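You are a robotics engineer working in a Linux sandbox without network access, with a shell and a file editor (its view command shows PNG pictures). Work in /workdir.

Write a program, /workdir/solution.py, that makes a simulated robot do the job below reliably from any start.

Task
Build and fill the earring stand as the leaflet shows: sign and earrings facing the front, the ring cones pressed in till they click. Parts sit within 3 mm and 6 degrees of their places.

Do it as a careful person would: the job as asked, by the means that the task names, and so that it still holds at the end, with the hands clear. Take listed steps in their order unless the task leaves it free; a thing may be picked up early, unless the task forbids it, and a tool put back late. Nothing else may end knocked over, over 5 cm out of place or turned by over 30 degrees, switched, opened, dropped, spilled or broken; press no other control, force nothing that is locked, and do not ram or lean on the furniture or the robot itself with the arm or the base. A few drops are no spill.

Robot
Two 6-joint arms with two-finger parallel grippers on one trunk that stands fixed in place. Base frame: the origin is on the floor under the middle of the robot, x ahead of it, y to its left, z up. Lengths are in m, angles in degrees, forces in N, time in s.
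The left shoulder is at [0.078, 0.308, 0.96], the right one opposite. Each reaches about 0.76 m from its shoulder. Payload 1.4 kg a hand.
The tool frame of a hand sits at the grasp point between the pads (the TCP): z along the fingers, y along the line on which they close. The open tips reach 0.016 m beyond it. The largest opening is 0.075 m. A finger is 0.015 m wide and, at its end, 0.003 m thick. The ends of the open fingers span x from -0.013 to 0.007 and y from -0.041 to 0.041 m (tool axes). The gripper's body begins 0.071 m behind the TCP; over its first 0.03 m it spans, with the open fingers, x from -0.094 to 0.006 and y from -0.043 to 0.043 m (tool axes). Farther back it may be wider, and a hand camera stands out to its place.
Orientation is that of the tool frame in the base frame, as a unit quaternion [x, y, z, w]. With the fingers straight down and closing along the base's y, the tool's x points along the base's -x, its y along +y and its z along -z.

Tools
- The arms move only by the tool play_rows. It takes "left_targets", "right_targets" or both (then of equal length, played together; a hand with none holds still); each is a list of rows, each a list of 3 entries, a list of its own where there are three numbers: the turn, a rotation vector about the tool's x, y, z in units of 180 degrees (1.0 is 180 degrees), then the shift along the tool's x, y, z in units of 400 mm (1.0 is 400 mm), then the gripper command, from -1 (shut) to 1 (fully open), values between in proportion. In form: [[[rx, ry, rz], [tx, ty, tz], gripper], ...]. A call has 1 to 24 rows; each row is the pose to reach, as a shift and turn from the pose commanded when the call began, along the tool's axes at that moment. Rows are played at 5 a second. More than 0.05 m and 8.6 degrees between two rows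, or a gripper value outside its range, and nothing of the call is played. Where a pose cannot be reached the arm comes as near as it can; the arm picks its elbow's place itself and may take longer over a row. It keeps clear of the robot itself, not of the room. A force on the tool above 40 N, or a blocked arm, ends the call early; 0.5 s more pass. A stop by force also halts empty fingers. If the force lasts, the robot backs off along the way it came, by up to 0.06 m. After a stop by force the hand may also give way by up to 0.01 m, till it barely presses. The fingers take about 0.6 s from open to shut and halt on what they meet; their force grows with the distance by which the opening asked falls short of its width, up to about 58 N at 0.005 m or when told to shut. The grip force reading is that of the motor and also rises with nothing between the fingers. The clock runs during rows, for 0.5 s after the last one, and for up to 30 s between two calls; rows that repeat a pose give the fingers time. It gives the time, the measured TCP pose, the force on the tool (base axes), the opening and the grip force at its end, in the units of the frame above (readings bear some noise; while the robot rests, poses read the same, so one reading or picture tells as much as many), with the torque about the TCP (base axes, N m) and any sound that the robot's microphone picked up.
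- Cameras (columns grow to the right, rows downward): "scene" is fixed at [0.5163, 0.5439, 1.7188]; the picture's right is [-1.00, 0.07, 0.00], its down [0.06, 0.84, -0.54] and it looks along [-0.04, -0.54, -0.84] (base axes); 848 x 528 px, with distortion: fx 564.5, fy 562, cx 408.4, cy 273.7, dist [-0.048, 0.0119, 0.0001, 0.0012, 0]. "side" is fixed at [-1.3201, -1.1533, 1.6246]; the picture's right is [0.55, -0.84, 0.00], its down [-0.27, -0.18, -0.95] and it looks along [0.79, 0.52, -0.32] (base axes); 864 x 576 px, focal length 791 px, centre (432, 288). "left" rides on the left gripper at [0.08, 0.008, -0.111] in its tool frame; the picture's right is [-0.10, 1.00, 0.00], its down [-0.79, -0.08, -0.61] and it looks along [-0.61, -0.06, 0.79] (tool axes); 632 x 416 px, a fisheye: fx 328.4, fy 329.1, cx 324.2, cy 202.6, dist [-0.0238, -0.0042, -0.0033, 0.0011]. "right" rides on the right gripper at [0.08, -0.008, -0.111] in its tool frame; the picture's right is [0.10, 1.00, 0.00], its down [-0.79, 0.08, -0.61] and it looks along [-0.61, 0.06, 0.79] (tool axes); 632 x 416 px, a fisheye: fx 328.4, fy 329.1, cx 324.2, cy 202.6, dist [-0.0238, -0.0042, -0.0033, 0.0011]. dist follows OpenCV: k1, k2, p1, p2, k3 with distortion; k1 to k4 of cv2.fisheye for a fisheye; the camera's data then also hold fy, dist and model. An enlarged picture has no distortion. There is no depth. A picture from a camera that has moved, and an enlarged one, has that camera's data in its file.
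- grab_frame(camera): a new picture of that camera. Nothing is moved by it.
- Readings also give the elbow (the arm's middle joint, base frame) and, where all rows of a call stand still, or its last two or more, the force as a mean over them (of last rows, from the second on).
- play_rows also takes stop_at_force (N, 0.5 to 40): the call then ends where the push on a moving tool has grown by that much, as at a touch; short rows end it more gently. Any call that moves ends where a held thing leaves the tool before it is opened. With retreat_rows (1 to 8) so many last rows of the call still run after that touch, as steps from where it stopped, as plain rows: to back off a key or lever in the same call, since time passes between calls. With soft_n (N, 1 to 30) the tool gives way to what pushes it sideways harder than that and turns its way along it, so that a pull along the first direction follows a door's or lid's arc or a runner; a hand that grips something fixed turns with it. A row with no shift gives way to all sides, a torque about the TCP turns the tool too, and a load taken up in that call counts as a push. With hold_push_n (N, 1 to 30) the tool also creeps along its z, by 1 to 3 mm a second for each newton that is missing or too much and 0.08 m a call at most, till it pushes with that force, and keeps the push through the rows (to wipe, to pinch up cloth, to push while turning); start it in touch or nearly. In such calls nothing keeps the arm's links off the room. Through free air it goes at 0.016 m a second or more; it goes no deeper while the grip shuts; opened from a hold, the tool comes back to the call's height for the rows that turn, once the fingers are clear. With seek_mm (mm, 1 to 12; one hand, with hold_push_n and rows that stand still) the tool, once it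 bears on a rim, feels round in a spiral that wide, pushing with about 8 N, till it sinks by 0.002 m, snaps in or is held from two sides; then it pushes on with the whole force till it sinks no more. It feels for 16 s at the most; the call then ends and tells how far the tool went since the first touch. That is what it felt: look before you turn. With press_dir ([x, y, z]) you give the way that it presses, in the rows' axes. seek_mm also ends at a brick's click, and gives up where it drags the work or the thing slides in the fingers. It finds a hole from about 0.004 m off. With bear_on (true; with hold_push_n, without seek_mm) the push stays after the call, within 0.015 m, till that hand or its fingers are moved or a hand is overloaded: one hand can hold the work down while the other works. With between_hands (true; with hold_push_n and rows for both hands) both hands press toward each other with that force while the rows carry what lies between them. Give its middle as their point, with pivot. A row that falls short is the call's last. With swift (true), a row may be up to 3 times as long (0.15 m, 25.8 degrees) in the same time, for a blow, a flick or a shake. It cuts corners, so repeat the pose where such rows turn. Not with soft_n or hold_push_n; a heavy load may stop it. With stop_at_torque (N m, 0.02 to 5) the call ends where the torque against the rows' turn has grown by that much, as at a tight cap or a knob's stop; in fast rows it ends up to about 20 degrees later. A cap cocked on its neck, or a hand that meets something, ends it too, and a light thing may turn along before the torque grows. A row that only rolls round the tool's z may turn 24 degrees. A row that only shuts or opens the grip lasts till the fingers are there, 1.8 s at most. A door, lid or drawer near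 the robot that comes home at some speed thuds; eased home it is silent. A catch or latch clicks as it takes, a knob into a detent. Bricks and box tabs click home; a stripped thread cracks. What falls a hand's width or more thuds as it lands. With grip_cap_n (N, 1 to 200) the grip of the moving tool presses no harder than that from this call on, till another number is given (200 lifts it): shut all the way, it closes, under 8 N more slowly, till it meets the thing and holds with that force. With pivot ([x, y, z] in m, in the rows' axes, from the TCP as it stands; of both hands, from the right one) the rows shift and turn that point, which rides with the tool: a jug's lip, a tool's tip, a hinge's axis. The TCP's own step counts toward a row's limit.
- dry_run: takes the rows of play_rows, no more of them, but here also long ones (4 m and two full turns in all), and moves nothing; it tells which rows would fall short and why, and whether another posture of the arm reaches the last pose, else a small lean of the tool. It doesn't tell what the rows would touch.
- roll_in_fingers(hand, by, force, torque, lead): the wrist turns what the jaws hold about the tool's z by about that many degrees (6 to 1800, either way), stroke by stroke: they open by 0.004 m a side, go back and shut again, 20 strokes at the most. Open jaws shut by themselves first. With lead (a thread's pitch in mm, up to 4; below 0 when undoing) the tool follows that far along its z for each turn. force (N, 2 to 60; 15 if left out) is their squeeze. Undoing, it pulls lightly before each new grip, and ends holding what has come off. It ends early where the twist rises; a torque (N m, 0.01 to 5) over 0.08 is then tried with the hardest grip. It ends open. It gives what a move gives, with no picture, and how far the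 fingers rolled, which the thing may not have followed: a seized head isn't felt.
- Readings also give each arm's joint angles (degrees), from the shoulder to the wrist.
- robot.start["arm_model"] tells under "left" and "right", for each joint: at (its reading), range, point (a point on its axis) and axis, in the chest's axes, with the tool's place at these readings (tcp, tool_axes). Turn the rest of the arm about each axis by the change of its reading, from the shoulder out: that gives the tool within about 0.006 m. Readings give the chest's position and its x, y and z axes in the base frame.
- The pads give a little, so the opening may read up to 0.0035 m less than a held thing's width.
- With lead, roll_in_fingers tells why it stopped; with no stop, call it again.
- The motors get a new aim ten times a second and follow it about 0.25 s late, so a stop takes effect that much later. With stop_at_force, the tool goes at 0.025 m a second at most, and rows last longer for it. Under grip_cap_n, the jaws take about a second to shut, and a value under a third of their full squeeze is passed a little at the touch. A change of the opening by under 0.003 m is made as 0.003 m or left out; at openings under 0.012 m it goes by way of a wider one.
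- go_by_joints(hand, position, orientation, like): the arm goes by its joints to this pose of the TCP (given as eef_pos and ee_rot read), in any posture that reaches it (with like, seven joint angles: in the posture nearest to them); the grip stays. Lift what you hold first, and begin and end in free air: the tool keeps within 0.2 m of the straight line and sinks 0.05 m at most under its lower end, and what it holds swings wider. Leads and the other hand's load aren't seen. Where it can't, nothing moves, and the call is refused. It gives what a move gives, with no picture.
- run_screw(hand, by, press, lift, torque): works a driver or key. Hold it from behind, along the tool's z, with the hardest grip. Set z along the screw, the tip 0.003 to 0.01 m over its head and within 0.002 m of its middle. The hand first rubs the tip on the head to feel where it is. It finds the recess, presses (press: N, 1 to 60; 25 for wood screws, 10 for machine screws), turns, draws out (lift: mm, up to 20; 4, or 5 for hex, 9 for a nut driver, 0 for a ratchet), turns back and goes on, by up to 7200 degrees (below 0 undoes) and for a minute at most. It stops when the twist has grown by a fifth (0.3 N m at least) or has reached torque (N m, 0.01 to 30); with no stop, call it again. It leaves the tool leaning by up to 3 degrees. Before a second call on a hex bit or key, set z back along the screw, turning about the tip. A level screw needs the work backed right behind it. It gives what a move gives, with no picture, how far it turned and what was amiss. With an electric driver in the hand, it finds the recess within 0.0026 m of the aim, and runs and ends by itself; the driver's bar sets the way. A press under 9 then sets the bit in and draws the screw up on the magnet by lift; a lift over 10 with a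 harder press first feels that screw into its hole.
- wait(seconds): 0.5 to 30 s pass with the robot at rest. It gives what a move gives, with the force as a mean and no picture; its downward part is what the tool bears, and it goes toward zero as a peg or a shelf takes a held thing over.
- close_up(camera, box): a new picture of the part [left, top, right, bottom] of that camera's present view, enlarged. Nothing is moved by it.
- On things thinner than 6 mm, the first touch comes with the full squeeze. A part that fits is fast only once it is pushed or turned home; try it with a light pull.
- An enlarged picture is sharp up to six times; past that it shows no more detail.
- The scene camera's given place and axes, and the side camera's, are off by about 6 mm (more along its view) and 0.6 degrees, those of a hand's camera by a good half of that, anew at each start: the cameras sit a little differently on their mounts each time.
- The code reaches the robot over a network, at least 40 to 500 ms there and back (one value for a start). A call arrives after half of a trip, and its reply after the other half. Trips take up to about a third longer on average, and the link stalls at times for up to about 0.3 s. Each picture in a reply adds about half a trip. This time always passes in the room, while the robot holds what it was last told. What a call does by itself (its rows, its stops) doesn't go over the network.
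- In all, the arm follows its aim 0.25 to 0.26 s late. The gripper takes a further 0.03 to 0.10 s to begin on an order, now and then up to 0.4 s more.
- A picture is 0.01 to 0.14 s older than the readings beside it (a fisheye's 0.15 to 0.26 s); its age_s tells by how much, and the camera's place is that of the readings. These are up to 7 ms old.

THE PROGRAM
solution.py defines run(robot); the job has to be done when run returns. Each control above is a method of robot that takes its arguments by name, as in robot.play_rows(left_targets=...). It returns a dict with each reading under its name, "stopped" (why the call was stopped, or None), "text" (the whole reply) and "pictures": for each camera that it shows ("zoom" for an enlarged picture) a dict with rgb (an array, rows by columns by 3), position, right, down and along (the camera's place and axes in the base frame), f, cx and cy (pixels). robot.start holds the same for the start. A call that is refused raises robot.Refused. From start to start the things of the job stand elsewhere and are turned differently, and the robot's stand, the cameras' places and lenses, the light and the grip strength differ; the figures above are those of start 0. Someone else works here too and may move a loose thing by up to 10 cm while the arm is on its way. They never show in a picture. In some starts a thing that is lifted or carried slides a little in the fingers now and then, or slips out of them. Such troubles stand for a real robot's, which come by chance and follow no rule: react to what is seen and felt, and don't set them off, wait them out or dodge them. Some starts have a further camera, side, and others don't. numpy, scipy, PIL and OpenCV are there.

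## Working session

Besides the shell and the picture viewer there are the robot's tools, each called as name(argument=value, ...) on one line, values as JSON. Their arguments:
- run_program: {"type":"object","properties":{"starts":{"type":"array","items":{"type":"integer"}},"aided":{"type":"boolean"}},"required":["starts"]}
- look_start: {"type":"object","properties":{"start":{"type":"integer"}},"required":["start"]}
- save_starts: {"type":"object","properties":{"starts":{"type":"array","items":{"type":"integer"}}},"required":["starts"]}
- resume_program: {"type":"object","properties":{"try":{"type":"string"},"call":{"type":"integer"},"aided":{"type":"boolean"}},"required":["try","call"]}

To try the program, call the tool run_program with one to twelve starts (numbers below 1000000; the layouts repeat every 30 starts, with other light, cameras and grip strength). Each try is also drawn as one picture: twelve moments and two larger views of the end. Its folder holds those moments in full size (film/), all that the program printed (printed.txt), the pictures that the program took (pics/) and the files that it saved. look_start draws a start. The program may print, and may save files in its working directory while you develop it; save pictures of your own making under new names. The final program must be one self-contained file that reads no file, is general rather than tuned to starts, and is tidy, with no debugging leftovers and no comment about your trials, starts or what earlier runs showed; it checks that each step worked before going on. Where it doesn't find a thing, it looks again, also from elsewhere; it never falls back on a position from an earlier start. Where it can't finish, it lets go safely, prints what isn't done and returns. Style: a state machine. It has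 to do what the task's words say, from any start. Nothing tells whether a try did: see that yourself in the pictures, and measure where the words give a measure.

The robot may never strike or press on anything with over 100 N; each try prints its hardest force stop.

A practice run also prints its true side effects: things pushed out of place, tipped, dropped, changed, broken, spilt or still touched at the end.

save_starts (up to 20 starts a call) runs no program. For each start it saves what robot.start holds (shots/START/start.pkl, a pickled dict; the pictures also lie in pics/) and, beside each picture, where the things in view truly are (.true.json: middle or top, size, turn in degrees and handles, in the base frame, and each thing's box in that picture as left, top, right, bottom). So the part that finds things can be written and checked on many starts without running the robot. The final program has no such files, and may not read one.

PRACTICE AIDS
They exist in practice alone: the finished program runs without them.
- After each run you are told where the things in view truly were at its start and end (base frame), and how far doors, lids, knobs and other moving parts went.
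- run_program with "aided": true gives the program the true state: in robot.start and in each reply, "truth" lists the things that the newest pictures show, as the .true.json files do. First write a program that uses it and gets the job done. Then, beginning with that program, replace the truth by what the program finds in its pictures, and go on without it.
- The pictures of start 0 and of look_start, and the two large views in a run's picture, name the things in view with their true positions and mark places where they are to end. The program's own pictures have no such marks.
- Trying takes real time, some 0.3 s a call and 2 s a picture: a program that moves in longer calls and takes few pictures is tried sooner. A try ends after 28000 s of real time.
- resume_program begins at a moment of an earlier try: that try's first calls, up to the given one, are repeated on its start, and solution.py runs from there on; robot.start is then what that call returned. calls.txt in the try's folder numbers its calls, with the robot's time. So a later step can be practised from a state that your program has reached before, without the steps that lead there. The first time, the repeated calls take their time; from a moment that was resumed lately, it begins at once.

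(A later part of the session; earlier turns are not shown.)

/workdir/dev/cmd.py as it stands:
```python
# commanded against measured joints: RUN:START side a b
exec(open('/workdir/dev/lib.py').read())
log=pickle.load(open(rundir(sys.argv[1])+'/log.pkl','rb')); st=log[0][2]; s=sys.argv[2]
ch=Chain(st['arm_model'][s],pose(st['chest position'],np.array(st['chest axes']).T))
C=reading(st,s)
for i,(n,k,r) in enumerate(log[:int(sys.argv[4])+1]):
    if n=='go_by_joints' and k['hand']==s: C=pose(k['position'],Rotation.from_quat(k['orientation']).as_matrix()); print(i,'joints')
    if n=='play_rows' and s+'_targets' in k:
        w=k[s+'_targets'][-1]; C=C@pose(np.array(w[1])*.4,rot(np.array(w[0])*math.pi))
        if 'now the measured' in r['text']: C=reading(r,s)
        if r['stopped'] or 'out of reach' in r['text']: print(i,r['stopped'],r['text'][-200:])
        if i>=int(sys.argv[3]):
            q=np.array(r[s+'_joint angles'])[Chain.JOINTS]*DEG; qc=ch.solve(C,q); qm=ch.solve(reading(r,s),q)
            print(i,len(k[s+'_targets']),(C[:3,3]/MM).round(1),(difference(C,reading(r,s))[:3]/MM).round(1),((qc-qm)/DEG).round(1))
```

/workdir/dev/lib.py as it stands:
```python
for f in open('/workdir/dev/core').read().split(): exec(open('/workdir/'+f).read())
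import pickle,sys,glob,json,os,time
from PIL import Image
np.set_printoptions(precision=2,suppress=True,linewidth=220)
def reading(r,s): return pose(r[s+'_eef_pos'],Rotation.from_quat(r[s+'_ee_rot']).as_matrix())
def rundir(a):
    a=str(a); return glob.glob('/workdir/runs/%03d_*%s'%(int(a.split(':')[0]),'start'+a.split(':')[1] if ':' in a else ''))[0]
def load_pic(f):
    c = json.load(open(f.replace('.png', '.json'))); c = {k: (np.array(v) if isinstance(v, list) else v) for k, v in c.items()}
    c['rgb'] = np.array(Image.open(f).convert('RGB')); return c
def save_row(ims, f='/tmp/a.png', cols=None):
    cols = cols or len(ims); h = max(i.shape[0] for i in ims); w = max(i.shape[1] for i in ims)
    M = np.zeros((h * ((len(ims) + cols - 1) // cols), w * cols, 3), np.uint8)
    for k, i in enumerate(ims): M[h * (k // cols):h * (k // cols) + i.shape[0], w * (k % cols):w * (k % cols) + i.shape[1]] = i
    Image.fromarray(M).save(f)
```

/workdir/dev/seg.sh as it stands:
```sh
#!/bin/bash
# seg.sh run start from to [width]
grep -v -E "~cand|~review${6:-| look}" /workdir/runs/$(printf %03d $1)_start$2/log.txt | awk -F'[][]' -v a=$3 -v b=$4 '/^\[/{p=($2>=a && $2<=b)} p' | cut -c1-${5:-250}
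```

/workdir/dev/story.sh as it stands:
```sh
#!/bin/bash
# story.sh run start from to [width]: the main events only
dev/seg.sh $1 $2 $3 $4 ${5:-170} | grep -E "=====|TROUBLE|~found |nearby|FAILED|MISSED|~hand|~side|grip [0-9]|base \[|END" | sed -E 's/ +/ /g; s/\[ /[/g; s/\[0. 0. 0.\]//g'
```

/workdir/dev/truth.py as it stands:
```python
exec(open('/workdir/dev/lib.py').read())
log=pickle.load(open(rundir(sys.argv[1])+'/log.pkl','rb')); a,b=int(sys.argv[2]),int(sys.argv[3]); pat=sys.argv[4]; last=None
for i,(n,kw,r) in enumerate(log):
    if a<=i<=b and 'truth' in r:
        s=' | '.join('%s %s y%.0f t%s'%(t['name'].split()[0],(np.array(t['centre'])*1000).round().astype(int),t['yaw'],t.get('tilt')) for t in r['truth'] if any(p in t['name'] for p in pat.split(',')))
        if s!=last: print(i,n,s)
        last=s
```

run_program(starts=[212,218,234,235,236,237,238,239,240,241,242,243], aided=true)

```text
start 212: the program ran to its end; ended at 1471 s after 819 calls; force stops 0; side effects: none; picture: runs/038_start212/film.png
truly, at the start (base frame, m): stepped cheek middle [0.538, 0.29, 0.843], turned -90.0 degrees; stepped cheek middle [0.538, 0.345, 0.843], turned -90.0 degrees; slotted card rail middle [0.37, 0.365, 0.763], turned -90.0 degrees; slotted card rail middle [0.348, 0.118, 0.763], turned 105.0 degrees; slotted card rail middle [0.381, -0.235, 0.763], turned -102.0 degrees; earring sign middle [0.525, 0.455, 0.777], turned 0.0 degrees; red earring card middle [0.472, -0.239, 0.783], turned -90.0 degrees; blue earring card middle [0.472, -0.167, 0.783], turned -90.0 degrees; green earring card middle [0.472, -0.095, 0.783], turned -90.0 degrees; green earring card middle [0.527, -0.095, 0.783], turned -90.0 degrees; red earring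 card middle [0.527, -0.239, 0.783], turned -90.0 degrees; blue earring card middle [0.527, -0.167, 0.783], turned -90.0 degrees; blue earring card middle [0.582, -0.167, 0.783], turned -90.0 degrees; green earring card middle [0.582, -0.095, 0.783], turned -90.0 degrees; red earring card middle [0.582, -0.239, 0.783], turned -90.0 degrees; ring cone middle [0.505, 0.4, 0.787], turned -90.0 degrees
truly, at the end (base frame, m): stepped cheek middle [0.442, -0.011, 0.847], turned -90.0 degrees; stepped cheek middle [0.443, 0.185, 0.847], turned -90.0 degrees; slotted card rail middle [0.428, 0.087, 0.822], turned -90.0 degrees; slotted card rail middle [0.465, 0.087, 0.85], turned 90.0 degrees; slotted card rail middle [0.39, 0.087, 0.794], turned -90.0 degrees; earring sign middle [0.498, 0.087, 0.928], turned -90.0 degrees; red earring card middle [0.462, 0.024, 0.878], turned -90.0 degrees; blue earring card middle [0.462, 0.148, 0.878], turned -90.0 degrees; green earring card middle [0.462, 0.086, 0.878], turned -90.0 degrees; green earring card middle [0.424, 0.149, 0.85], turned -90.0 degrees; red earring card middle [0.424, 0.087, 0.85], turned -90.0 degrees; blue earring card middle [0.424, 0.025, 0.85], turned -90.0 degrees; blue earring card middle [0.386, 0.086, 0.822], turned -90.0 degrees; green earring card middle [0.386, 0.024, 0.822], turned -90.0 degrees; red earring card middle [0.386, 0.148, 0.822], turned -90.0 degrees; ring cone middle [0.348, 0.002, 0.792], turned -90.0 degrees
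The earring stand is built and filled.

start 218: the program ran to its end; ended at 1805 s after 844 calls; force stops 0; side effects: none; picture: runs/038_start218/film.png
truly, at the start (base frame, m): stepped cheek middle [0.538, 0.19, 0.843], turned -90.0 degrees; stepped cheek middle [0.538, 0.245, 0.843], turned -90.0 degrees; slotted card rail middle [0.37, 0.265, 0.763], turned -90.0 degrees; slotted card rail middle [0.375, 0.0, 0.763], turned -90.0 degrees; slotted card rail middle [0.397, -0.282, 0.763], turned -79.0 degrees; earring sign middle [0.525, 0.355, 0.777], turned 0.0 degrees; red earring card middle [0.472, -0.339, 0.783], turned -90.0 degrees; blue earring card middle [0.472, -0.267, 0.783], turned -90.0 degrees; green earring card middle [0.472, -0.195, 0.783], turned -90.0 degrees; green earring card middle [0.527, -0.195, 0.783], turned -90.0 degrees; red earring card middle [0.527, -0.339, 0.783], turned -90.0 degrees; blue earring card middle [0.527, -0.267, 0.783], turned -90.0 degrees; blue earring card middle [0.582, -0.267, 0.783], turned -90.0 degrees; green earring card middle [0.582, -0.195, 0.783], turned -90.0 degrees; red earring card middle [0.582, -0.339, 0.783], turned -90.0 degrees; ring cone middle [0.505, 0.3, 0.787], turned -90.0 degrees
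truly, at the end (base frame, m): stepped cheek middle [0.448, -0.084, 0.847], turned -90.0 degrees; stepped cheek middle [0.449, 0.112, 0.847], turned -90.0 degrees; slotted card rail middle [0.396, 0.014, 0.794], turned -90.0 degrees; slotted card rail middle [0.472, 0.014, 0.85], turned -90.0 degrees; slotted card rail middle [0.434, 0.014, 0.822], turned -90.0 degrees; earring sign middle [0.504, 0.015, 0.928], turned -90.0 degrees; red earring card middle [0.468, -0.048, 0.878], turned -90.0 degrees; blue earring card middle [0.468, 0.075, 0.878], turned -90.0 degrees; green earring card middle [0.468, 0.014, 0.878], turned -90.0 degrees; green earring card middle [0.43, 0.076, 0.85], turned -90.0 degrees; red earring card middle [0.43, 0.014, 0.85], turned -90.0 degrees; blue earring card middle [0.43, -0.048, 0.85], turned -90.0 degrees; blue earring card middle [0.392, 0.013, 0.822], turned -90.0 degrees; green earring card middle [0.392, -0.048, 0.822], turned -90.0 degrees; red earring card middle [0.392, 0.075, 0.822], turned -90.0 degrees; ring cone middle [0.355, -0.07, 0.792], turned -90.0 degrees
The earring stand is built and filled.

start 234: the program ran to its end; ended at 1720 s after 978 calls; force stops 0; side effects: none; picture: runs/038_start234/film.png
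truly, at the start (base frame, m): stepped cheek middle [0.438, 0.14, 0.843], turned -90.0 degrees; stepped cheek middle [0.438, 0.195, 0.843], turned -90.0 degrees; slotted card rail middle [0.27, 0.215, 0.763], turned -90.0 degrees; slotted card rail middle [0.275, -0.05, 0.763], turned -90.0 degrees; slotted card rail middle [0.422, -0.482, 0.751], turned 7.0 degrees; earring sign middle [0.425, 0.305, 0.777], turned 0.0 degrees; red earring card middle [0.372, -0.389, 0.783], turned -90.0 degrees; blue earring card middle [0.372, -0.317, 0.783], turned -90.0 degrees; green earring card middle [0.372, -0.245, 0.783], turned -90.0 degrees; green earring card middle [0.427, -0.245, 0.783], turned -90.0 degrees; red earring card middle [0.427, -0.389, 0.783], turned -90.0 degrees; blue earring card middle [0.427, -0.317, 0.783], turned -90.0 degrees; blue earring card middle [0.482, -0.317, 0.783], turned -90.0 degrees; green earring card middle [0.482, -0.245, 0.783], turned -90.0 degrees; red earring card middle [0.482, -0.389, 0.783], turned -90.0 degrees; ring cone middle [0.405, 0.25, 0.787], turned -90.0 degrees
truly, at the end (base frame, m): stepped cheek middle [0.45, -0.149, 0.847], turned -90.0 degrees; stepped cheek middle [0.45, 0.047, 0.847], turned -90.0 degrees; slotted card rail middle [0.435, -0.051, 0.822], turned -90.0 degrees; slotted card rail middle [0.473, -0.051, 0.85], turned -90.0 degrees; slotted card rail middle [0.397, -0.051, 0.794], turned 90.0 degrees; earring sign middle [0.506, -0.051, 0.928], turned -90.0 degrees; red earring card middle [0.469, -0.114, 0.878], turned -90.0 degrees; blue earring card middle [0.47, 0.01, 0.878], turned -90.0 degrees; green earring card middle [0.47, -0.052, 0.878], turned -90.0 degrees; green earring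 card middle [0.432, 0.01, 0.85], turned -90.0 degrees; red earring card middle [0.432, -0.052, 0.85], turned -90.0 degrees; blue earring card middle [0.431, -0.114, 0.85], turned -90.0 degrees; blue earring card middle [0.394, -0.052, 0.822], turned -90.0 degrees; green earring card middle [0.393, -0.114, 0.822], turned -90.0 degrees; red earring card middle [0.394, 0.01, 0.822], turned -90.0 degrees; ring cone middle [0.356, -0.135, 0.792], turned -89.0 degrees
fit_in: the card has slid in the fingers
The earring stand is built and filled.

start 235: the program ran to its end; ended at 1750 s after 851 calls; force stops 0; side effects: none; picture: runs/038_start235/film.png
truly, at the start (base frame, m): stepped cheek middle [0.538, 0.19, 0.843], turned -90.0 degrees; stepped cheek middle [0.538, 0.245, 0.843], turned -90.0 degrees; slotted card rail middle [0.37, 0.265, 0.763], turned -90.0 degrees; slotted card rail middle [0.375, 0.0, 0.763], turned -90.0 degrees; slotted card rail middle [0.477, -0.415, 0.759], turned -13.0 degrees; earring sign middle [0.525, 0.355, 0.777], turned 0.0 degrees; red earring card middle [0.472, -0.339, 0.783], turned -90.0 degrees; blue earring card middle [0.472, -0.267, 0.783], turned -90.0 degrees; green earring card middle [0.472, -0.195, 0.783], turned -90.0 degrees; green earring card middle [0.527, -0.195, 0.783], turned -90.0 degrees; red earring card middle [0.527, -0.339, 0.783], turned -90.0 degrees; blue earring card middle [0.527, -0.267, 0.783], turned -90.0 degrees; blue earring card middle [0.582, -0.267, 0.783], turned -90.0 degrees; green earring card middle [0.582, -0.195, 0.783], turned -90.0 degrees; red earring card middle [0.582, -0.339, 0.783], turned -90.0 degrees; ring cone middle [0.505, 0.3, 0.787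], turned -90.0 degrees
truly, at the end (base frame, m): stepped cheek middle [0.449, -0.066, 0.847], turned -90.0 degrees; stepped cheek middle [0.449, 0.13, 0.847], turned -90.0 degrees; slotted card rail middle [0.435, 0.032, 0.822], turned -90.0 degrees; slotted card rail middle [0.472, 0.032, 0.85], turned -90.0 degrees; slotted card rail middle [0.397, 0.031, 0.794], turned 90.0 degrees; earring sign middle [0.505, 0.032, 0.928], turned -90.0 degrees; red earring card middle [0.469, -0.031, 0.878], turned -90.0 degrees; blue earring card middle [0.469, 0.094, 0.878], turned -90.0 degrees; green earring card middle [0.469, 0.031, 0.878], turned -90.0 degrees; green earring card middle [0.431, 0.094, 0.85], turned -90.0 degrees; red earring card middle [0.431, 0.031, 0.85], turned -90.0 degrees; blue earring card middle [0.431, -0.03, 0.85], turned -90.0 degrees; blue earring card middle [0.393, 0.031, 0.822], turned -90.0 degrees; green earring card middle [0.393, -0.031, 0.822], turned -90.0 degrees; red earring card middle [0.393, 0.093, 0.822], turned -90.0 degrees; ring cone middle [0.356, -0.053, 0.792], turned -90.0 degrees
The earring stand is built and filled.

start 236: the program ran to its end; ended at 1773 s after 876 calls; force stops 0; side effects: none; picture: runs/038_start236/film.png
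truly, at the start (base frame, m): stepped cheek middle [0.538, 0.24, 0.843], turned -90.0 degrees; stepped cheek middle [0.538, 0.295, 0.843], turned -90.0 degrees; slotted card rail middle [0.369, 0.388, 0.763], turned 92.0 degrees; slotted card rail middle [0.375, 0.05, 0.763], turned -90.0 degrees; slotted card rail middle [0.385, -0.215, 0.763], turned -90.0 degrees; earring sign middle [0.525, 0.405, 0.777], turned 0.0 degrees; red earring card middle [0.472, -0.289, 0.783], turned -90.0 degrees; blue earring card middle [0.472, -0.217, 0.783], turned -90.0 degrees; green earring card middle [0.472, -0.145, 0.783], turned -90.0 degrees; green earring card middle [0.527, -0.145, 0.783], turned -90.0 degrees; red earring card middle [0.527, -0.289, 0.783], turned -90.0 degrees; blue earring card middle [0.527, -0.217, 0.783], turned -90.0 degrees; blue earring card middle [0.582, -0.217, 0.783], turned -90.0 degrees; green earring card middle [0.582, -0.145, 0.783], turned -90.0 degrees; red earring card middle [0.582, -0.289, 0.783], turned -90.0 degrees; ring cone middle [0.505, 0.35, 0.787], turned -90.0 degrees
truly, at the end (base frame, m): stepped cheek middle [0.446, -0.06, 0.847], turned -90.0 degrees; stepped cheek middle [0.448, 0.136, 0.847], turned -90.0 degrees; slotted card rail middle [0.395, 0.038, 0.794], turned 90.0 degrees; slotted card rail middle [0.47, 0.038, 0.85], turned -91.0 degrees; slotted card rail middle [0.432, 0.038, 0.822], turned -90.0 degrees; earring sign middle [0.503, 0.038, 0.928], turned -90.0 degrees; red earring card middle [0.466, -0.024, 0.878], turned -91.0 degrees; blue earring card middle [0.467, 0.1, 0.878], turned -91.0 degrees; green earring card middle [0.466, 0.038, 0.878], turned -91.0 degrees; green earring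 card middle [0.429, 0.099, 0.85], turned -90.0 degrees; red earring card middle [0.429, 0.037, 0.85], turned -90.0 degrees; blue earring card middle [0.428, -0.024, 0.85], turned -90.0 degrees; blue earring card middle [0.391, 0.038, 0.822], turned -90.0 degrees; green earring card middle [0.39, -0.024, 0.822], turned -90.0 degrees; red earring card middle [0.391, 0.1, 0.822], turned -90.0 degrees; ring cone middle [0.353, -0.047, 0.792], turned -90.0 degrees
The earring stand is built and filled.

start 237: the program ran to its end; ended at 1641 s after 913 calls; force stops 0; side effects: none; picture: runs/038_start237/film.png
truly, at the start (base frame, m): stepped cheek middle [0.488, 0.14, 0.843], turned -90.0 degrees; stepped cheek middle [0.488, 0.195, 0.843], turned -90.0 degrees; slotted card rail middle [0.32, 0.215, 0.763], turned -90.0 degrees; slotted card rail middle [0.312, -0.066, 0.763], turned 106.0 degrees; slotted card rail middle [0.394, -0.464, 0.751], turned -178.0 degrees; earring sign middle [0.475, 0.305, 0.777], turned 0.0 degrees; red earring card middle [0.422, -0.389, 0.783], turned -90.0 degrees; blue earring card middle [0.422, -0.317, 0.783], turned -90.0 degrees; green earring card middle [0.422, -0.245, 0.783], turned -90.0 degrees; green earring card middle [0.477, -0.245, 0.783], turned -90.0 degrees; red earring card middle [0.477, -0.389, 0.783], turned -90.0 degrees; blue earring card middle [0.477, -0.317, 0.783], turned -90.0 degrees; blue earring card middle [0.532, -0.317, 0.783], turned -90.0 degrees; green earring card middle [0.532, -0.245, 0.783], turned -90.0 degrees; red earring card middle [0.532, -0.389, 0.783], turned -90.0 degrees; ring cone middle [0.455, 0.25, 0.787], turned -90.0 degrees
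truly, at the end (base frame, m): stepped cheek middle [0.454, -0.113, 0.847], turned -90.0 degrees; stepped cheek middle [0.454, 0.083, 0.847], turned -90.0 degrees; slotted card rail middle [0.439, -0.015, 0.822], turned -90.0 degrees; slotted card rail middle [0.477, -0.015, 0.85], turned 90.0 degrees; slotted card rail middle [0.401, -0.016, 0.794], turned -90.0 degrees; earring sign middle [0.51, -0.015, 0.928], turned -90.0 degrees; red earring card middle [0.474, -0.078, 0.878], turned -90.0 degrees; blue earring card middle [0.474, 0.047, 0.878], turned -90.0 degrees; green earring card middle [0.474, -0.016, 0.878], turned -90.0 degrees; green earring card middle [0.435, 0.046, 0.85], turned -90.0 degrees; red earring card middle [0.436, -0.016, 0.85], turned -90.0 degrees; blue earring card middle [0.436, -0.078, 0.85], turned -90.0 degrees; blue earring card middle [0.398, -0.016, 0.822], turned -90.0 degrees; green earring card middle [0.398, -0.078, 0.822], turned -90.0 degrees; red earring card middle [0.398, 0.046, 0.822], turned -90.0 degrees; ring cone middle [0.361, -0.1, 0.792], turned -89.0 degrees
park: the right arm fell short: stopped in row 7 (right hand): the held thing left the tool; the commanded pose is now the measured one
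The earring stand is built and filled.

start 238: the program ran to its end; ended at 1526 s after 916 calls; force stops 0; side effects: none; picture: runs/038_start238/film.png
truly, at the start (base frame, m): stepped cheek middle [0.538, 0.14, 0.843], turned -90.0 degrees; stepped cheek middle [0.538, 0.195, 0.843], turned -90.0 degrees; slotted card rail middle [0.337, 0.252, 0.763], turned 64.0 degrees; slotted card rail middle [0.35, -0.149, 0.763], turned 86.0 degrees; slotted card rail middle [0.397, -0.355, 0.763], turned 85.0 degrees; earring sign middle [0.525, 0.305, 0.777], turned 0.0 degrees; red earring card middle [0.472, -0.389, 0.783], turned -90.0 degrees; blue earring card middle [0.472, -0.317, 0.783], turned -90.0 degrees; green earring card middle [0.472, -0.245, 0.783], turned -90.0 degrees; green earring card middle [0.527, -0.245, 0.783], turned -90.0 degrees; red earring card middle [0.527, -0.389, 0.783], turned -90.0 degrees; blue earring card middle [0.527, -0.317, 0.783], turned -90.0 degrees; blue earring card middle [0.582, -0.317, 0.783], turned -90.0 degrees; green earring card middle [0.582, -0.245, 0.783], turned -90.0 degrees; red earring card middle [0.582, -0.389, 0.783], turned -90.0 degrees; ring cone middle [0.505, 0.25, 0.787], turned -90.0 degrees
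truly, at the end (base frame, m): stepped cheek middle [0.446, -0.113, 0.847], turned -89.0 degrees; stepped cheek middle [0.443, 0.083, 0.847], turned -89.0 degrees; slotted card rail middle [0.391, -0.016, 0.794], turned -89.0 degrees; slotted card rail middle [0.468, -0.015, 0.85], turned -89.0 degrees; slotted card rail middle [0.43, -0.016, 0.822], turned -89.0 degrees; earring sign middle [0.5, -0.014, 0.928], turned -89.0 degrees; red earring card middle [0.465, -0.077, 0.878], turned -89.0 degrees; blue earring card middle [0.463, 0.047, 0.878], turned -89.0 degrees; green earring card middle [0.464, -0.015, 0.878], turned -89.0 degrees; green earring card middle [0.425, 0.046, 0.85], turned -89.0 degrees; red earring card middle [0.426, -0.016, 0.85], turned -89.0 degrees; blue earring card middle [0.427, -0.078, 0.85], turned -89.0 degrees; blue earring card middle [0.39, -0.016, 0.822], turned -89.0 degrees; green earring card middle [0.389, -0.078, 0.822], turned -89.0 degrees; red earring card middle [0.387, 0.045, 0.822], turned -89.0 degrees; ring cone middle [0.352, -0.101, 0.792], turned -89.0 degrees
fetch: the card has slid in the fingers
The earring stand is built and filled.

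start 239: the program ran to its end; ended at 1851 s after 919 calls; force stops 0; side effects: none; picture: runs/038_start239/film.png
truly, at the start (base frame, m): stepped cheek middle [0.538, 0.19, 0.843], turned -90.0 degrees; stepped cheek middle [0.538, 0.245, 0.843], turned -90.0 degrees; slotted card rail middle [0.37, 0.265, 0.763], turned -90.0 degrees; slotted card rail middle [0.375, 0.0, 0.763], turned -90.0 degrees; slotted card rail middle [0.433, -0.425, 0.748], turned 4.0 degrees; earring sign middle [0.525, 0.355, 0.777], turned 0.0 degrees; red earring card middle [0.472, -0.339, 0.783], turned -90.0 degrees; blue earring card middle [0.472, -0.267, 0.783], turned -90.0 degrees; green earring card middle [0.472, -0.195, 0.783], turned -90.0 degrees; green earring card middle [0.527, -0.195, 0.783], turned -90.0 degrees; red earring card middle [0.527, -0.339, 0.783], turned -90.0 degrees; blue earring card middle [0.527, -0.267, 0.783], turned -90.0 degrees; blue earring card middle [0.582, -0.267, 0.783], turned -90.0 degrees; green earring card middle [0.582, -0.195, 0.783], turned -90.0 degrees; red earring card middle [0.582, -0.339, 0.783], turned -90.0 degrees; ring cone middle [0.505, 0.3, 0.787], turned -90.0 degrees
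truly, at the end (base frame, m): stepped cheek middle [0.443, -0.08, 0.847], turned -90.0 degrees; stepped cheek middle [0.443, 0.116, 0.847], turned -90.0 degrees; slotted card rail middle [0.429, 0.018, 0.822], turned -90.0 degrees; slotted card rail middle [0.467, 0.018, 0.85], turned -90.0 degrees; slotted card rail middle [0.39, 0.017, 0.794], turned 90.0 degrees; earring sign middle [0.499, 0.018, 0.928], turned -90.0 degrees; red earring card middle [0.463, -0.045, 0.878], turned -90.0 degrees; blue earring card middle [0.463, 0.079, 0.878], turned -90.0 degrees; green earring card middle [0.463, 0.017, 0.878], turned -90.0 degrees; green earring card middle [0.425, 0.079, 0.85], turned -90.0 degrees; red earring card middle [0.425, 0.017, 0.85], turned -90.0 degrees; blue earring card middle [0.425, -0.045, 0.85], turned -90.0 degrees; blue earring card middle [0.387, 0.017, 0.822], turned -90.0 degrees; green earring card middle [0.387, -0.045, 0.822], turned -90.0 degrees; red earring card middle [0.387, 0.079, 0.822], turned -90.0 degrees; ring cone middle [0.35, -0.067, 0.792], turned -90.0 degrees
fetch: the cheek has slid in the fingers
The earring stand is built and filled.

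start 240: the program ran to its end; ended at 1508 s after 880 calls; force stops 0; side effects: none; picture: runs/038_start240/film.png
truly, at the start (base frame, m): stepped cheek middle [0.538, 0.14, 0.843], turned -90.0 degrees; stepped cheek middle [0.538, 0.195, 0.843], turned -90.0 degrees; slotted card rail middle [0.37, 0.215, 0.763], turned -90.0 degrees; slotted card rail middle [0.375, -0.05, 0.763], turned -90.0 degrees; slotted card rail middle [0.385, -0.315, 0.763], turned -90.0 degrees; earring sign middle [0.525, 0.305, 0.777], turned 0.0 degrees; red earring card middle [0.472, -0.389, 0.783], turned -90.0 degrees; blue earring card middle [0.472, -0.317, 0.783], turned -90.0 degrees; green earring card middle [0.472, -0.245, 0.783], turned -90.0 degrees; green earring card middle [0.527, -0.245, 0.783], turned -90.0 degrees; red earring card middle [0.527, -0.389, 0.783], turned -90.0 degrees; blue earring card middle [0.527, -0.317, 0.783], turned -90.0 degrees; blue earring card middle [0.582, -0.317, 0.783], turned -90.0 degrees; green earring card middle [0.582, -0.245, 0.783], turned -90.0 degrees; red earring card middle [0.582, -0.389, 0.783], turned -90.0 degrees; ring cone middle [0.505, 0.25, 0.787], turned -90.0 degrees
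truly, at the end (base frame, m): stepped cheek middle [0.442, -0.117, 0.847], turned -90.0 degrees; stepped cheek middle [0.441, 0.079, 0.847], turned -90.0 degrees; slotted card rail middle [0.389, -0.02, 0.794], turned -90.0 degrees; slotted card rail middle [0.465, -0.019, 0.85], turned -90.0 degrees; slotted card rail middle [0.427, -0.019, 0.822], turned -90.0 degrees; earring sign middle [0.497, -0.019, 0.928], turned -90.0 degrees; red earring card middle [0.461, -0.081, 0.878], turned -90.0 degrees; blue earring card middle [0.46, 0.043, 0.878], turned -90.0 degrees; green earring card middle [0.461, -0.019, 0.878], turned -90.0 degrees; green earring card middle [0.422, 0.042, 0.85], turned -90.0 degrees; red earring card middle [0.426, -0.02, 0.85], turned -90.0 degrees; blue earring card middle [0.424, -0.082, 0.85], turned -90.0 degrees; blue earring card middle [0.509, -0.16, 0.762], turned -95.0 degrees; green earring card middle [0.385, -0.082, 0.822], turned -90.0 degrees; red earring card middle [0.582, -0.389, 0.783], turned -90.0 degrees; ring cone middle [0.505, 0.25, 0.787], turned -90.0 degrees
fetch: the cheek has slid in the fingers
fetch: the right arm fell short: stopped in row 4 (right hand): the held thing left the tool; the commanded pose is now the measured one
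fit_in: the right arm fell short: stopped in row 21 (right hand): the held thing left the tool; the commanded pose is now the measured one
survey: a card is not found
survey: a card is not found
survey: a card is not found
survey: a card is not found
survey: a card is not found
Not done: blue card of the bottom row, red card of the bottom row, right ring cone, left ring cone.

start 241: the program ran to its end; ended at 1481 s after 924 calls; force stops 0; side effects: none; picture: runs/038_start241/film.png
truly, at the start (base frame, m): stepped cheek middle [0.538, 0.19, 0.843], turned -90.0 degrees; stepped cheek middle [0.538, 0.245, 0.843], turned -90.0 degrees; slotted card rail middle [0.328, 0.007, 0.763], turned -90.0 degrees; slotted card rail middle [0.375, 0.0, 0.763], turned -90.0 degrees; slotted card rail middle [0.385, -0.265, 0.763], turned -90.0 degrees; earring sign middle [0.525, 0.355, 0.777], turned 0.0 degrees; red earring card middle [0.472, -0.339, 0.783], turned -90.0 degrees; blue earring card middle [0.472, -0.267, 0.783], turned -90.0 degrees; green earring card middle [0.472, -0.195, 0.783], turned -90.0 degrees; green earring card middle [0.527, -0.195, 0.783], turned -90.0 degrees; red earring card middle [0.527, -0.339, 0.783], turned -90.0 degrees; blue earring card middle [0.527, -0.267, 0.783], turned -90.0 degrees; blue earring card middle [0.582, -0.267, 0.783], turned -90.0 degrees; green earring card middle [0.582, -0.195, 0.783], turned -90.0 degrees; red earring card middle [0.582, -0.339, 0.783], turned -90.0 degrees; ring cone middle [0.505, 0.3, 0.787], turned -90.0 degrees
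truly, at the end (base frame, m): stepped cheek middle [0.449, -0.08, 0.847], turned -90.0 degrees; stepped cheek middle [0.449, 0.116, 0.847], turned -90.0 degrees; slotted card rail middle [0.396, 0.017, 0.794], turned -90.0 degrees; slotted card rail middle [0.472, 0.018, 0.85], turned -90.0 degrees; slotted card rail middle [0.434, 0.017, 0.822], turned -90.0 degrees; earring sign middle [0.505, 0.018, 0.928], turned -90.0 degrees; red earring card middle [0.469, -0.045, 0.878], turned -90.0 degrees; blue earring card middle [0.468, 0.08, 0.878], turned -90.0 degrees; green earring card middle [0.469, 0.017, 0.878], turned -90.0 degrees; green earring card middle [0.43, 0.079, 0.85], turned -90.0 degrees; red earring card middle [0.431, 0.017, 0.85], turned -90.0 degrees; blue earring card middle [0.431, -0.045, 0.85], turned -90.0 degrees; blue earring card middle [0.393, 0.017, 0.822], turned -90.0 degrees; green earring card middle [0.393, -0.045, 0.822], turned -90.0 degrees; red earring card middle [0.393, 0.079, 0.822], turned -90.0 degrees; ring cone middle [0.356, -0.067, 0.792], turned -89.0 degrees
The earring stand is built and filled.

start 242: the program ran to its end; ended at 1600 s after 844 calls; force stops 0; side effects: none; picture: runs/038_start242/film.png
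truly, at the start (base frame, m): stepped cheek middle [0.538, 0.29, 0.843], turned -90.0 degrees; stepped cheek middle [0.538, 0.345, 0.843], turned -90.0 degrees; slotted card rail middle [0.37, 0.365, 0.763], turned -90.0 degrees; slotted card rail middle [0.348, 0.118, 0.763], turned 105.0 degrees; slotted card rail middle [0.381, -0.235, 0.763], turned -102.0 degrees; earring sign middle [0.525, 0.455, 0.777], turned 0.0 degrees; red earring card middle [0.472, -0.239, 0.783], turned -90.0 degrees; blue earring card middle [0.472, -0.167, 0.783], turned -90.0 degrees; green earring card middle [0.472, -0.095, 0.783], turned -90.0 degrees; green earring card middle [0.527, -0.095, 0.783], turned -90.0 degrees; red earring card middle [0.527, -0.239, 0.783], turned -90.0 degrees; blue earring card middle [0.527, -0.167, 0.783], turned -90.0 degrees; blue earring card middle [0.582, -0.167, 0.783], turned -90.0 degrees; green earring card middle [0.582, -0.095, 0.783], turned -90.0 degrees; red earring card middle [0.582, -0.239, 0.783], turned -90.0 degrees; ring cone middle [0.505, 0.4, 0.787], turned -90.0 degrees
truly, at the end (base frame, m): stepped cheek middle [0.441, -0.01, 0.847], turned -90.0 degrees; stepped cheek middle [0.441, 0.186, 0.847], turned -90.0 degrees; slotted card rail middle [0.426, 0.088, 0.822], turned -90.0 degrees; slotted card rail middle [0.464, 0.088, 0.85], turned 90.0 degrees; slotted card rail middle [0.388, 0.087, 0.794], turned -90.0 degrees; earring sign middle [0.497, 0.088, 0.928], turned -90.0 degrees; red earring card middle [0.461, 0.025, 0.878], turned -90.0 degrees; blue earring card middle [0.461, 0.149, 0.878], turned -90.0 degrees; green earring card middle [0.461, 0.087, 0.878], turned -90.0 degrees; green earring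 card middle [0.423, 0.15, 0.85], turned -90.0 degrees; red earring card middle [0.423, 0.087, 0.85], turned -90.0 degrees; blue earring card middle [0.423, 0.025, 0.85], turned -90.0 degrees; blue earring card middle [0.387, 0.087, 0.822], turned -90.0 degrees; green earring card middle [0.385, 0.025, 0.822], turned -90.0 degrees; red earring card middle [0.385, 0.149, 0.822], turned -90.0 degrees; ring cone middle [0.348, 0.003, 0.792], turned -90.0 degrees
The earring stand is built and filled.

start 243: the program ran to its end; ended at 1747 s after 883 calls; force stops 0; side effects: none; picture: runs/038_start243/film.png
truly, at the start (base frame, m): stepped cheek middle [0.538, 0.24, 0.843], turned -90.0 degrees; stepped cheek middle [0.538, 0.295, 0.843], turned -90.0 degrees; slotted card rail middle [0.37, 0.315, 0.763], turned -90.0 degrees; slotted card rail middle [0.375, 0.05, 0.763], turned -90.0 degrees; slotted card rail middle [0.407, -0.276, 0.763], turned 107.0 degrees; earring sign middle [0.525, 0.405, 0.777], turned 0.0 degrees; red earring card middle [0.472, -0.289, 0.783], turned -90.0 degrees; blue earring card middle [0.472, -0.217, 0.783], turned -90.0 degrees; green earring card middle [0.472, -0.145, 0.783], turned -90.0 degrees; green earring card middle [0.527, -0.145, 0.783], turned -90.0 degrees; red earring card middle [0.527, -0.289, 0.783], turned -90.0 degrees; blue earring card middle [0.527, -0.217, 0.783], turned -90.0 degrees; blue earring card middle [0.582, -0.217, 0.783], turned -90.0 degrees; green earring card middle [0.582, -0.145, 0.783], turned -90.0 degrees; red earring card middle [0.582, -0.289, 0.783], turned -90.0 degrees; ring cone middle [0.505, 0.35, 0.787], turned -90.0 degrees
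truly, at the end (base frame, m): stepped cheek middle [0.437, -0.059, 0.847], turned -90.0 degrees; stepped cheek middle [0.438, 0.137, 0.847], turned -90.0 degrees; slotted card rail middle [0.423, 0.039, 0.822], turned -90.0 degrees; slotted card rail middle [0.461, 0.039, 0.85], turned 90.0 degrees; slotted card rail middle [0.385, 0.039, 0.794], turned 90.0 degrees; earring sign middle [0.494, 0.039, 0.928], turned -90.0 degrees; red earring card middle [0.457, -0.023, 0.878], turned -90.0 degrees; blue earring card middle [0.457, 0.101, 0.878], turned -90.0 degrees; green earring card middle [0.457, 0.039, 0.878], turned -90.0 degrees; green earring card middle [0.419, 0.101, 0.85], turned -90.0 degrees; red earring card middle [0.419, 0.039, 0.85], turned -90.0 degrees; blue earring card middle [0.419, -0.023, 0.85], turned -90.0 degrees; blue earring card middle [0.381, 0.038, 0.822], turned -90.0 degrees; green earring card middle [0.381, -0.024, 0.822], turned -90.0 degrees; red earring card middle [0.381, 0.101, 0.822], turned -90.0 degrees; ring cone middle [0.344, -0.046, 0.792], turned -90.0 degrees
fetch: the rail has slid in the fingers
fetch: the rail has moved
fetch: the rail is not where it was
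The earring stand is built and filled.
```

```bash
cd /workdir; dev/story.sh 38 240 0 9999 200 | grep -E "=====|TROUBLE|END|~hand|FAILED|MISSED" | tail -32; python3 dev/events.py 38 4 | tail -30
```

```text
[18] ===== park rail right [0. 0.34 -0.94] [342.3 -306.6 752.9] [0. 0. 21.]
[45] ===== park rail left [0. -0.34 -0.94] [426.4 394.1 740.9] [0. 0. 21.]
[73] ===== draw_base base right [0.42 0. -0.91] [420.4 -22.9 771.9] [-10. -113.2 8. ]
[104] ===== fit_in cheek left [0.77 0. -0.64] [374.3 -123.5 771.9] [64. 0. 36.]
[150] ===== fit_in cheek left [0.67 0. -0.74] [371.6 72.3 771.6] [64. 0. 36.]
[167] TROUBLE the cheek has slid in the fingers  
[196] ===== fit_in rail right [0. 0.5 -0.87] [466.5 -24.6 839. ] [0. 0. 21.]
[209] TROUBLE the right arm fell short: stopped in row 4 (right hand): the held thing left the tool; the commanded pose is now the measured one  
[222] ===== fit_in rail right [0. 0.5 -0.87] [466.5 -24.6 839. ] [0. 0. 21.]
[271] ===== fit_in rail right [0. 0.09 -1. ] [427.9 -25.1 811. ] [0. 0. 21.]
[317] ===== fit_in rail left [0. -0.09 -1. ] [390.4 -25.3 783.1] [0. 0. 21.]
[385] FAILED  
[411] ===== fit_in sign left [0. -0.83 -0.56] [497.5 -23. 907.5] [0. 45. 36.]
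[463] ===== fit_in card right [0.77 0. -0.64] [468.3 -87.1 849.6] [-4. 0. 35.]
[504] ===== fit_in card right [0.67 0. -0.74] [467.1 -23.8 850.4] [-4. 0. 35.]
[539] ===== fit_in card right [0.85 0. -0.53] [467. 38.9 849.7] [-4. 0. 35.]
[576] ===== fit_in card right [0.67 0. -0.74] [429.2 -86.7 823. ] [-4. 0. 35.]
[616] ===== fit_in card right [0.67 0. -0.74] [428.7 -24.1 822.9] [-4. 0. 35.]
[653] ===== fit_in card right [0.67 0. -0.74] [428.3 37.7 822.6] [-4. 0. 35.]
[689] ===== fit_in card right [0.67 0. -0.74] [391.1 -87.5 795. ] [-4. 0. 35.]
[726] ===== fit_in card right [0.67 0. -0.74] [390.5 -24.5 794.6] [-4. 0. 35.]
[741] TROUBLE the right arm fell short: stopped in row 21 (right hand): the held thing left the tool; the commanded pose is now the measured one  
[769] TROUBLE a card is not found  
[796] TROUBLE a card is not found  
[823] TROUBLE a card is not found  
[850] TROUBLE a card is not found  
[877] TROUBLE a card is not found  
[880] END ['blue card of the bottom row', 'red card of the bottom row', 'right ring cone', 'left ring cone']
   216 in hand slotted card rail left [-34. -14. -40.] tilt 0 0 w 0.0282 [0.354, 0.289, 0.763]
   263 in hand stepped cheek left [-2.  5. -1.] tilt 3 0 w 0.015 [0.436, -0.058, 0.848]
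   263 in hand stepped cheek left [-3.  3. -3.] tilt 3 0 w 0.015 [0.436, 0.138, 0.848]
   263 in hand slotted card rail left [-3.  4. -2.] tilt 0 0 w 0.015 [0.459, 0.04, 0.85]
   274 in hand stepped cheek left [-5.  0.  1.] tilt 3 0 w 0.0282 [0.436, -0.059, 0.847]
   274 in hand stepped cheek left [-5.  0.  2.] tilt 3 0 w 0.0282 [0.436, 0.137, 0.847]
   274 in hand slotted card rail left [-4.  0.  1.] tilt 0 0 w 0.0282 [0.459, 0.039, 0.85]
   297 in hand slotted card rail right [11. -3.  2.] tilt 0 2 w 0.015 [0.387, 0.029, 0.855]
   313 in hand stepped cheek right [ 4.  0. -1.] tilt 4 0 w 0.015 [0.436, -0.059, 0.847]
   313 in hand stepped cheek right [ 4.  0. -1.] tilt 4 0 w 0.015 [0.437, 0.137, 0.847]
   313 in hand slotted card rail right [ 4.  0. -1.] tilt 0 0 w 0.015 [0.459, 0.039, 0.85]
   345 in hand earring sign left [ 5. -1. -1.] tilt 3 6 w 0.0041 [0.502, 0.043, 0.998]
   369 MOVED stepped cheek [0.436, 0.139, 0.848] -> [0.437, -0.053, 0.848] -90.0 4
   369 MOVED stepped cheek [0.436, 0.139, 0.848] -> [0.436, 0.143, 0.848] -90.0 4
   375 in hand stepped cheek left [-99.   9. 162.] tilt 5 1 w 0.0041 [0.437, -0.058, 0.848]
   375 in hand stepped cheek left [ 2.  0. -5.] tilt 5 1 w 0.0041 [0.436, 0.138, 0.847]
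   375 in hand slotted card rail left [ 3.  1. -6.] tilt 0 0 w 0.0041 [0.459, 0.04, 0.85]
   400 in hand red earring card right [ 0. -7.  0.] tilt 5 7 w 0.0435 [0.45, -0.022, 0.933]
   480 in hand blue earring card right [-0. -6.  3.] tilt 4 6 w 0.0435 [0.389, 0.105, 0.941]
   523 in hand blue earring card right [-1. -5.  0.] tilt 4 7 w 0.0435 [0.417, -0.025, 0.91]
   562 in hand red earring card right [-1. -8.  2.] tilt 4 6 w 0.0435 [0.42, 0.038, 1.003]
   599 in hand green earring card right [-1. -5.  2.] tilt 4 6 w 0.0435 [0.394, 0.106, 0.939]
   642 in hand green earring card right [-4. -5.  0.] tilt 7 7 w 0.0435 [0.381, -0.024, 0.923]
   663 in hand slotted card rail right [ 4. -2. -5.] tilt 0 11 w 0.0435 [0.385, 0.039, 0.795]
   666 in hand slotted card rail right [10. -4. 15.] tilt 11 0 w 0.0435 [0.384, 0.039, 0.794]
   703 in hand blue earring card right [-2. -9.  2.] tilt 2 8 w 0.0435 [0.381, 0.036, 0.974]
   740 in hand red earring card right [-1. -6.  1.] tilt 4 9 w 0.0435 [0.468, -0.014, 1.025]
   741 in hand red earring card right [-1. -6.  4.] tilt 9 6 w 0.0435 [0.381, 0.096, 0.879]
   790 in hand ring cone left [-4.  1.  1.] tilt 1 16 w 0.0241 [0.401, 0.008, 1.01]
   806 in hand ring cone left [-0. -0. -1.] tilt 17 0 w 0.0241 [0.344, -0.045, 0.793]
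```

View /workdir/runs/038_start240/film.png

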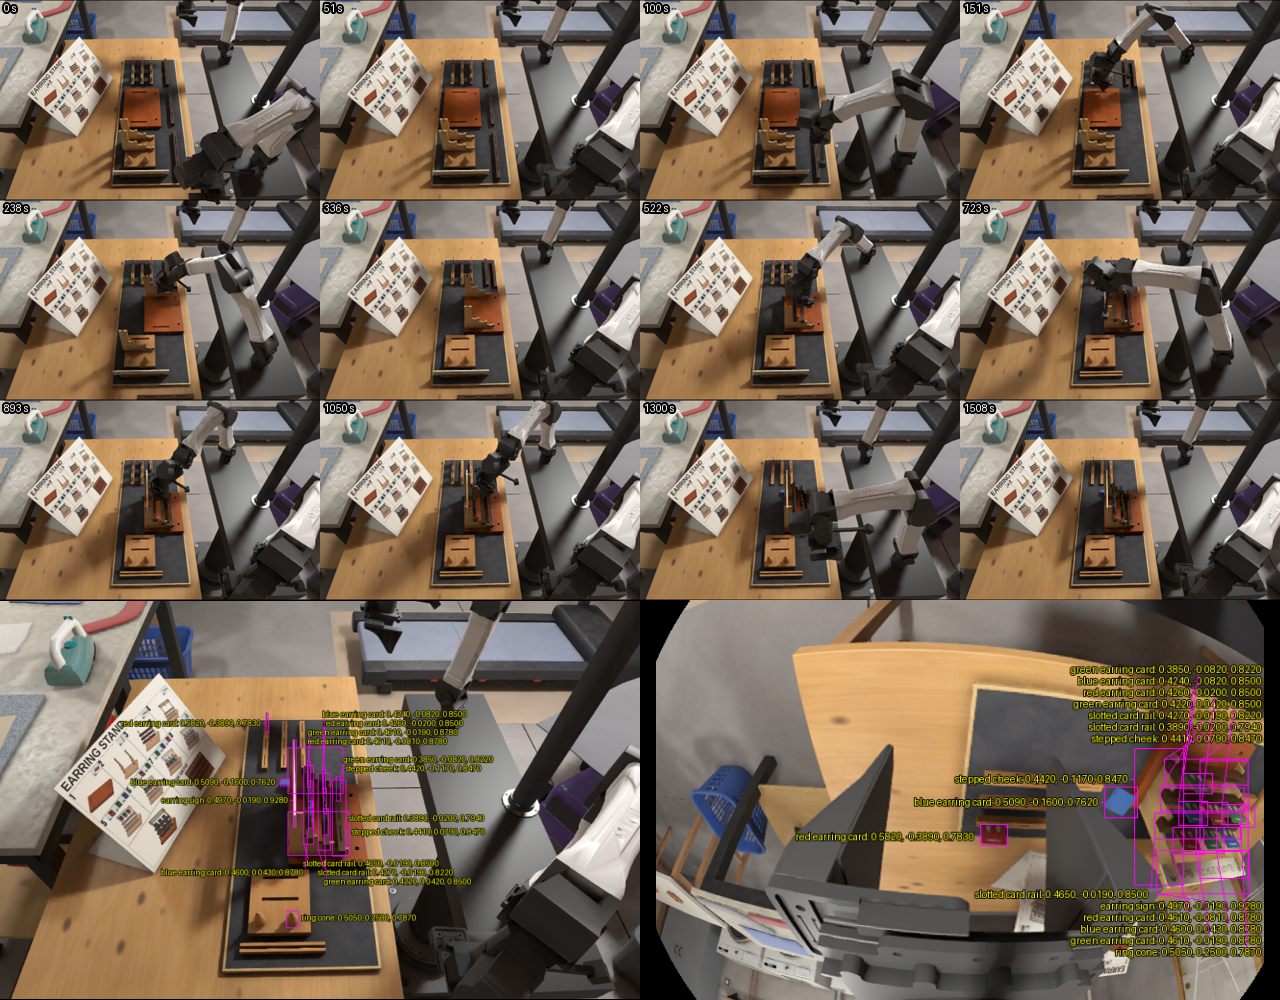

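```bash
cd /workdir; dev/seg.sh 38 240 726 745 200 NONE | cut -c1-200; python3 dev/cmd.py 38:240 right 733 743; python3 dev/truth.py 38:240 735 743 blue; python3 - <<'E'
import pickle
L=pickle.load(open('/workdir/runs/038_start240/log.pkl','rb'))
print(L[741][2]['text'][:1500])
E
cat dev/events.py | head -40
```

```text
[726]      look139 r 0.72/1326 cam 1.3 0.1 base 0.74/988 moved 0.3 0.5 cheek 0.80/124 moved 0.4 0.4 cheek 0.66/31 moved 0.2 0.1 rail 0.74/416 moved 0.3 0.3 card 0.84/90 moved 1.1 0.1 0.9s
[726]    sits green card of the bottom row [-0.9 -0.4  0.4] [-0.1 -0.1  0. ]
[726]    ===== fit_in card right [ 0.67  0.   -0.74] [390.5 -24.5 794.6] [-4.  0. 35.]
[730]      look140 r 0.80/355 cam 1.2 0.1 card 0.87/67 moved 0.6 0.2 0.1s
[733]      look141 r 0.81/705 cam 0.6 0.2 card 0.86/88 moved 0.3 0.2 0.2s
[733]    hover [ 0.4 -1.6  1.8] [ 0.2  0.1 -0.4]
[735]    grip 43.5 [ 0.6 -0.5 -2.5] [ 0.2 -0.2  0.5]
[737]    lifted [ 0.5 -0.7  9.6] [-0.  0. -0.]
[740]      look142 r 0.79/975 cam 0.4 0.1 card 0.90/95 moved 1.7 0.4 0.2s
[741]    TROUBLE the right arm fell short: stopped in row 21 (right hand): the held thing left the tool; the commanded pose is now the measured one [0. 0. 0.] [0. 0. 0.]
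209 stopped in row 4 (right hand): the held thing left the tool; the commanded pose is now the measured one ition: [-0.0001, 0.0001, 0.9598]
chest axes: [[1.0, 0.0, 0.0], [0.0, 1.0, 0.0], [0.0, 0.0, 1.0]]
stopped in row 4 (right hand): the held thing left the tool; the commanded pose is now the measured one
214 joints
734 11 [ 580.2 -318.3  790. ] [ 0.  -0.1 -1.9] [-0.1  0.2  0.2 -0.6 -0.2 -0.2]
735 4 [ 580.2 -318.3  790. ] [-1.1  0.1 -1.8] [ 0.1  0.2  0.   0.1  0.3 -0.2]
736 3 [ 592.6 -319.3  802.1] [10.9 -0.4  9.9] [-0.1 -0.2 -0.5 -2.1 -0.5 -0.5]
737 6 [ 592.4 -319.4  814.9] [10.7 -0.2 13.7] [-0.  -0.8 -0.4 -1.8 -0.3 -0.5]
738 4 [ 592.2 -319.6  826.7] [3.7 0.1 5.5] [ 0.  -0.3 -0.4 -0.2 -0.2 -0.3]
741 stopped in row 21 (right hand): the held thing left the tool; the commanded pose is now the measured one 01, 0.0001, 0.9598]
chest axes: [[1.0, 0.0, 0.0], [0.0, 1.0, 0.0], [0.0, 0.0, 1.0]]
heard: thud
stopped in row 21 (right hand): the held thing left the tool; the commanded pose is now the measured one
741 24 [ 471.6  -90.6 1009.6] [0. 0. 0.] [0. 0. 0. 0. 0. 0.]
743 3 [ 471.6  -90.6 1009.6] [-0.7  0.8 -1.1] [ 0.1  0.   0.2 -0.1  0.   0.1]
735 play_rows blue [460  43 878] y-90 t4 | blue [424 -82 850] y-90 t2 | blue [ 582 -318  783] y-90 t2
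737 play_rows blue [460  43 878] y-90 t4 | blue [424 -82 850] y-90 t2 | blue [ 582 -318  792] y-90 t2
738 play_rows blue [460  43 878] y-90 t4 | blue [424 -82 850] y-90 t2 | blue [ 590 -318  812] y-90 t4
741 play_rows blue [460  43 878] y-90 t4 | blue [424 -82 850] y-90 t2 | blue [ 509 -160  762] y-95 t88
t: 1219.9
left_eef_pos: [0.2289, 0.4677, 1.0179]
left_ee_rot: [-0.009, 0.995, -0.008, 0.103]
left_contact_force: [0.5, -0.3, -0.3]
left_wrist_torque: [-0.02, -0.01, 0.0]
left_grip_width: 0.0211
left_gripper_force: 0.1
left_joint angles: [-43.8, -7.1, 0.0, 101.5, 77.6, 81.2, -42.2]
left_elbow: [0.051, 0.291, 1.222]
right_eef_pos: [0.4716, -0.0906, 1.0096]
right_ee_rot: [0.015, 0.953, 0.031, 0.301]
right_contact_force: [-4.4, -3.5, -3.0]
right_wrist_torque: [0.06, -0.05, 0.09]
right_grip_width: 0.0146
right_gripper_force: 0.1
right_joint angles: [29.5, 20.7, 0.0, 77.2, 49.3, 103.9, 27.2]
right_elbow: [0.1592, -0.2438, 1.207]
right joints allow a turn about the tool's z of: [90.0, -150.0]
chest position: [-0.0001, 0.0001, 0.9598]
chest axes: [[1.0, 0.0, 0.0], [0.0, 1.0, 0.0], [0.0, 0.0, 1.0]]
heard: thud
stopped in row 21 (right hand): the held thing left the tool; the commanded pose is now the measured one
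# lists things that moved while no hand was near them, and things that moved in a closed hand
exec(open('/workdir/dev/lib.py').read())
for d in sorted(glob.glob('/workdir/runs/%03d_*'%int(sys.argv[1]))):
    if not os.path.exists(d+'/log.pkl'): continue
    log=pickle.load(open(d+'/log.pkl','rb')); print('==',d[-14:],len(log)); prev=None
    for i,(n,k,r) in enumerate(log):
        if 'truth' not in r or 'left_eef_pos' not in r or not r['truth']: continue
        if prev is not None:
            j,p=prev
            for t in r['truth']:
                same=[u for u in p['truth'] if u['name']==t['name']]
                if not same: continue
                c=np.array(t['centre']); u=min(same,key=lambda u:np.linalg.norm(np.array(u['centre'])-c)); 
                if np.linalg.norm(np.array(u['centre'])-c)<0.0035 and abs(u['tilt']-t['tilt'])<6: continue
                best=(1e9,)
                for s in ('left','right'):
                    for u in same:
                        a=apply(inv(reading(p,s)),u['centre']); b=apply(inv(reading(r,s)),c)
                        if np.linalg.norm(a)<0.13: best=min(best,(np.linalg.norm(a-b)/MM,s,(b-a)/MM,u['tilt'],t['tilt'],r[s+'_grip_width']),key=lambda x:x[0])
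                if best[0]>1e8: print('  ',i,'MOVED',t['name'],u['centre'],'->',t['centre'],t['yaw'],t['tilt'])
                elif best[0]>float(sys.argv[2]) or abs(best[3]-best[4])>12: print('  ',i,'in hand',t['name'],best[1],best[2].round(0),'tilt',best[3],best[4],'w',best[5],t['centre'])
        prev=i,r
```

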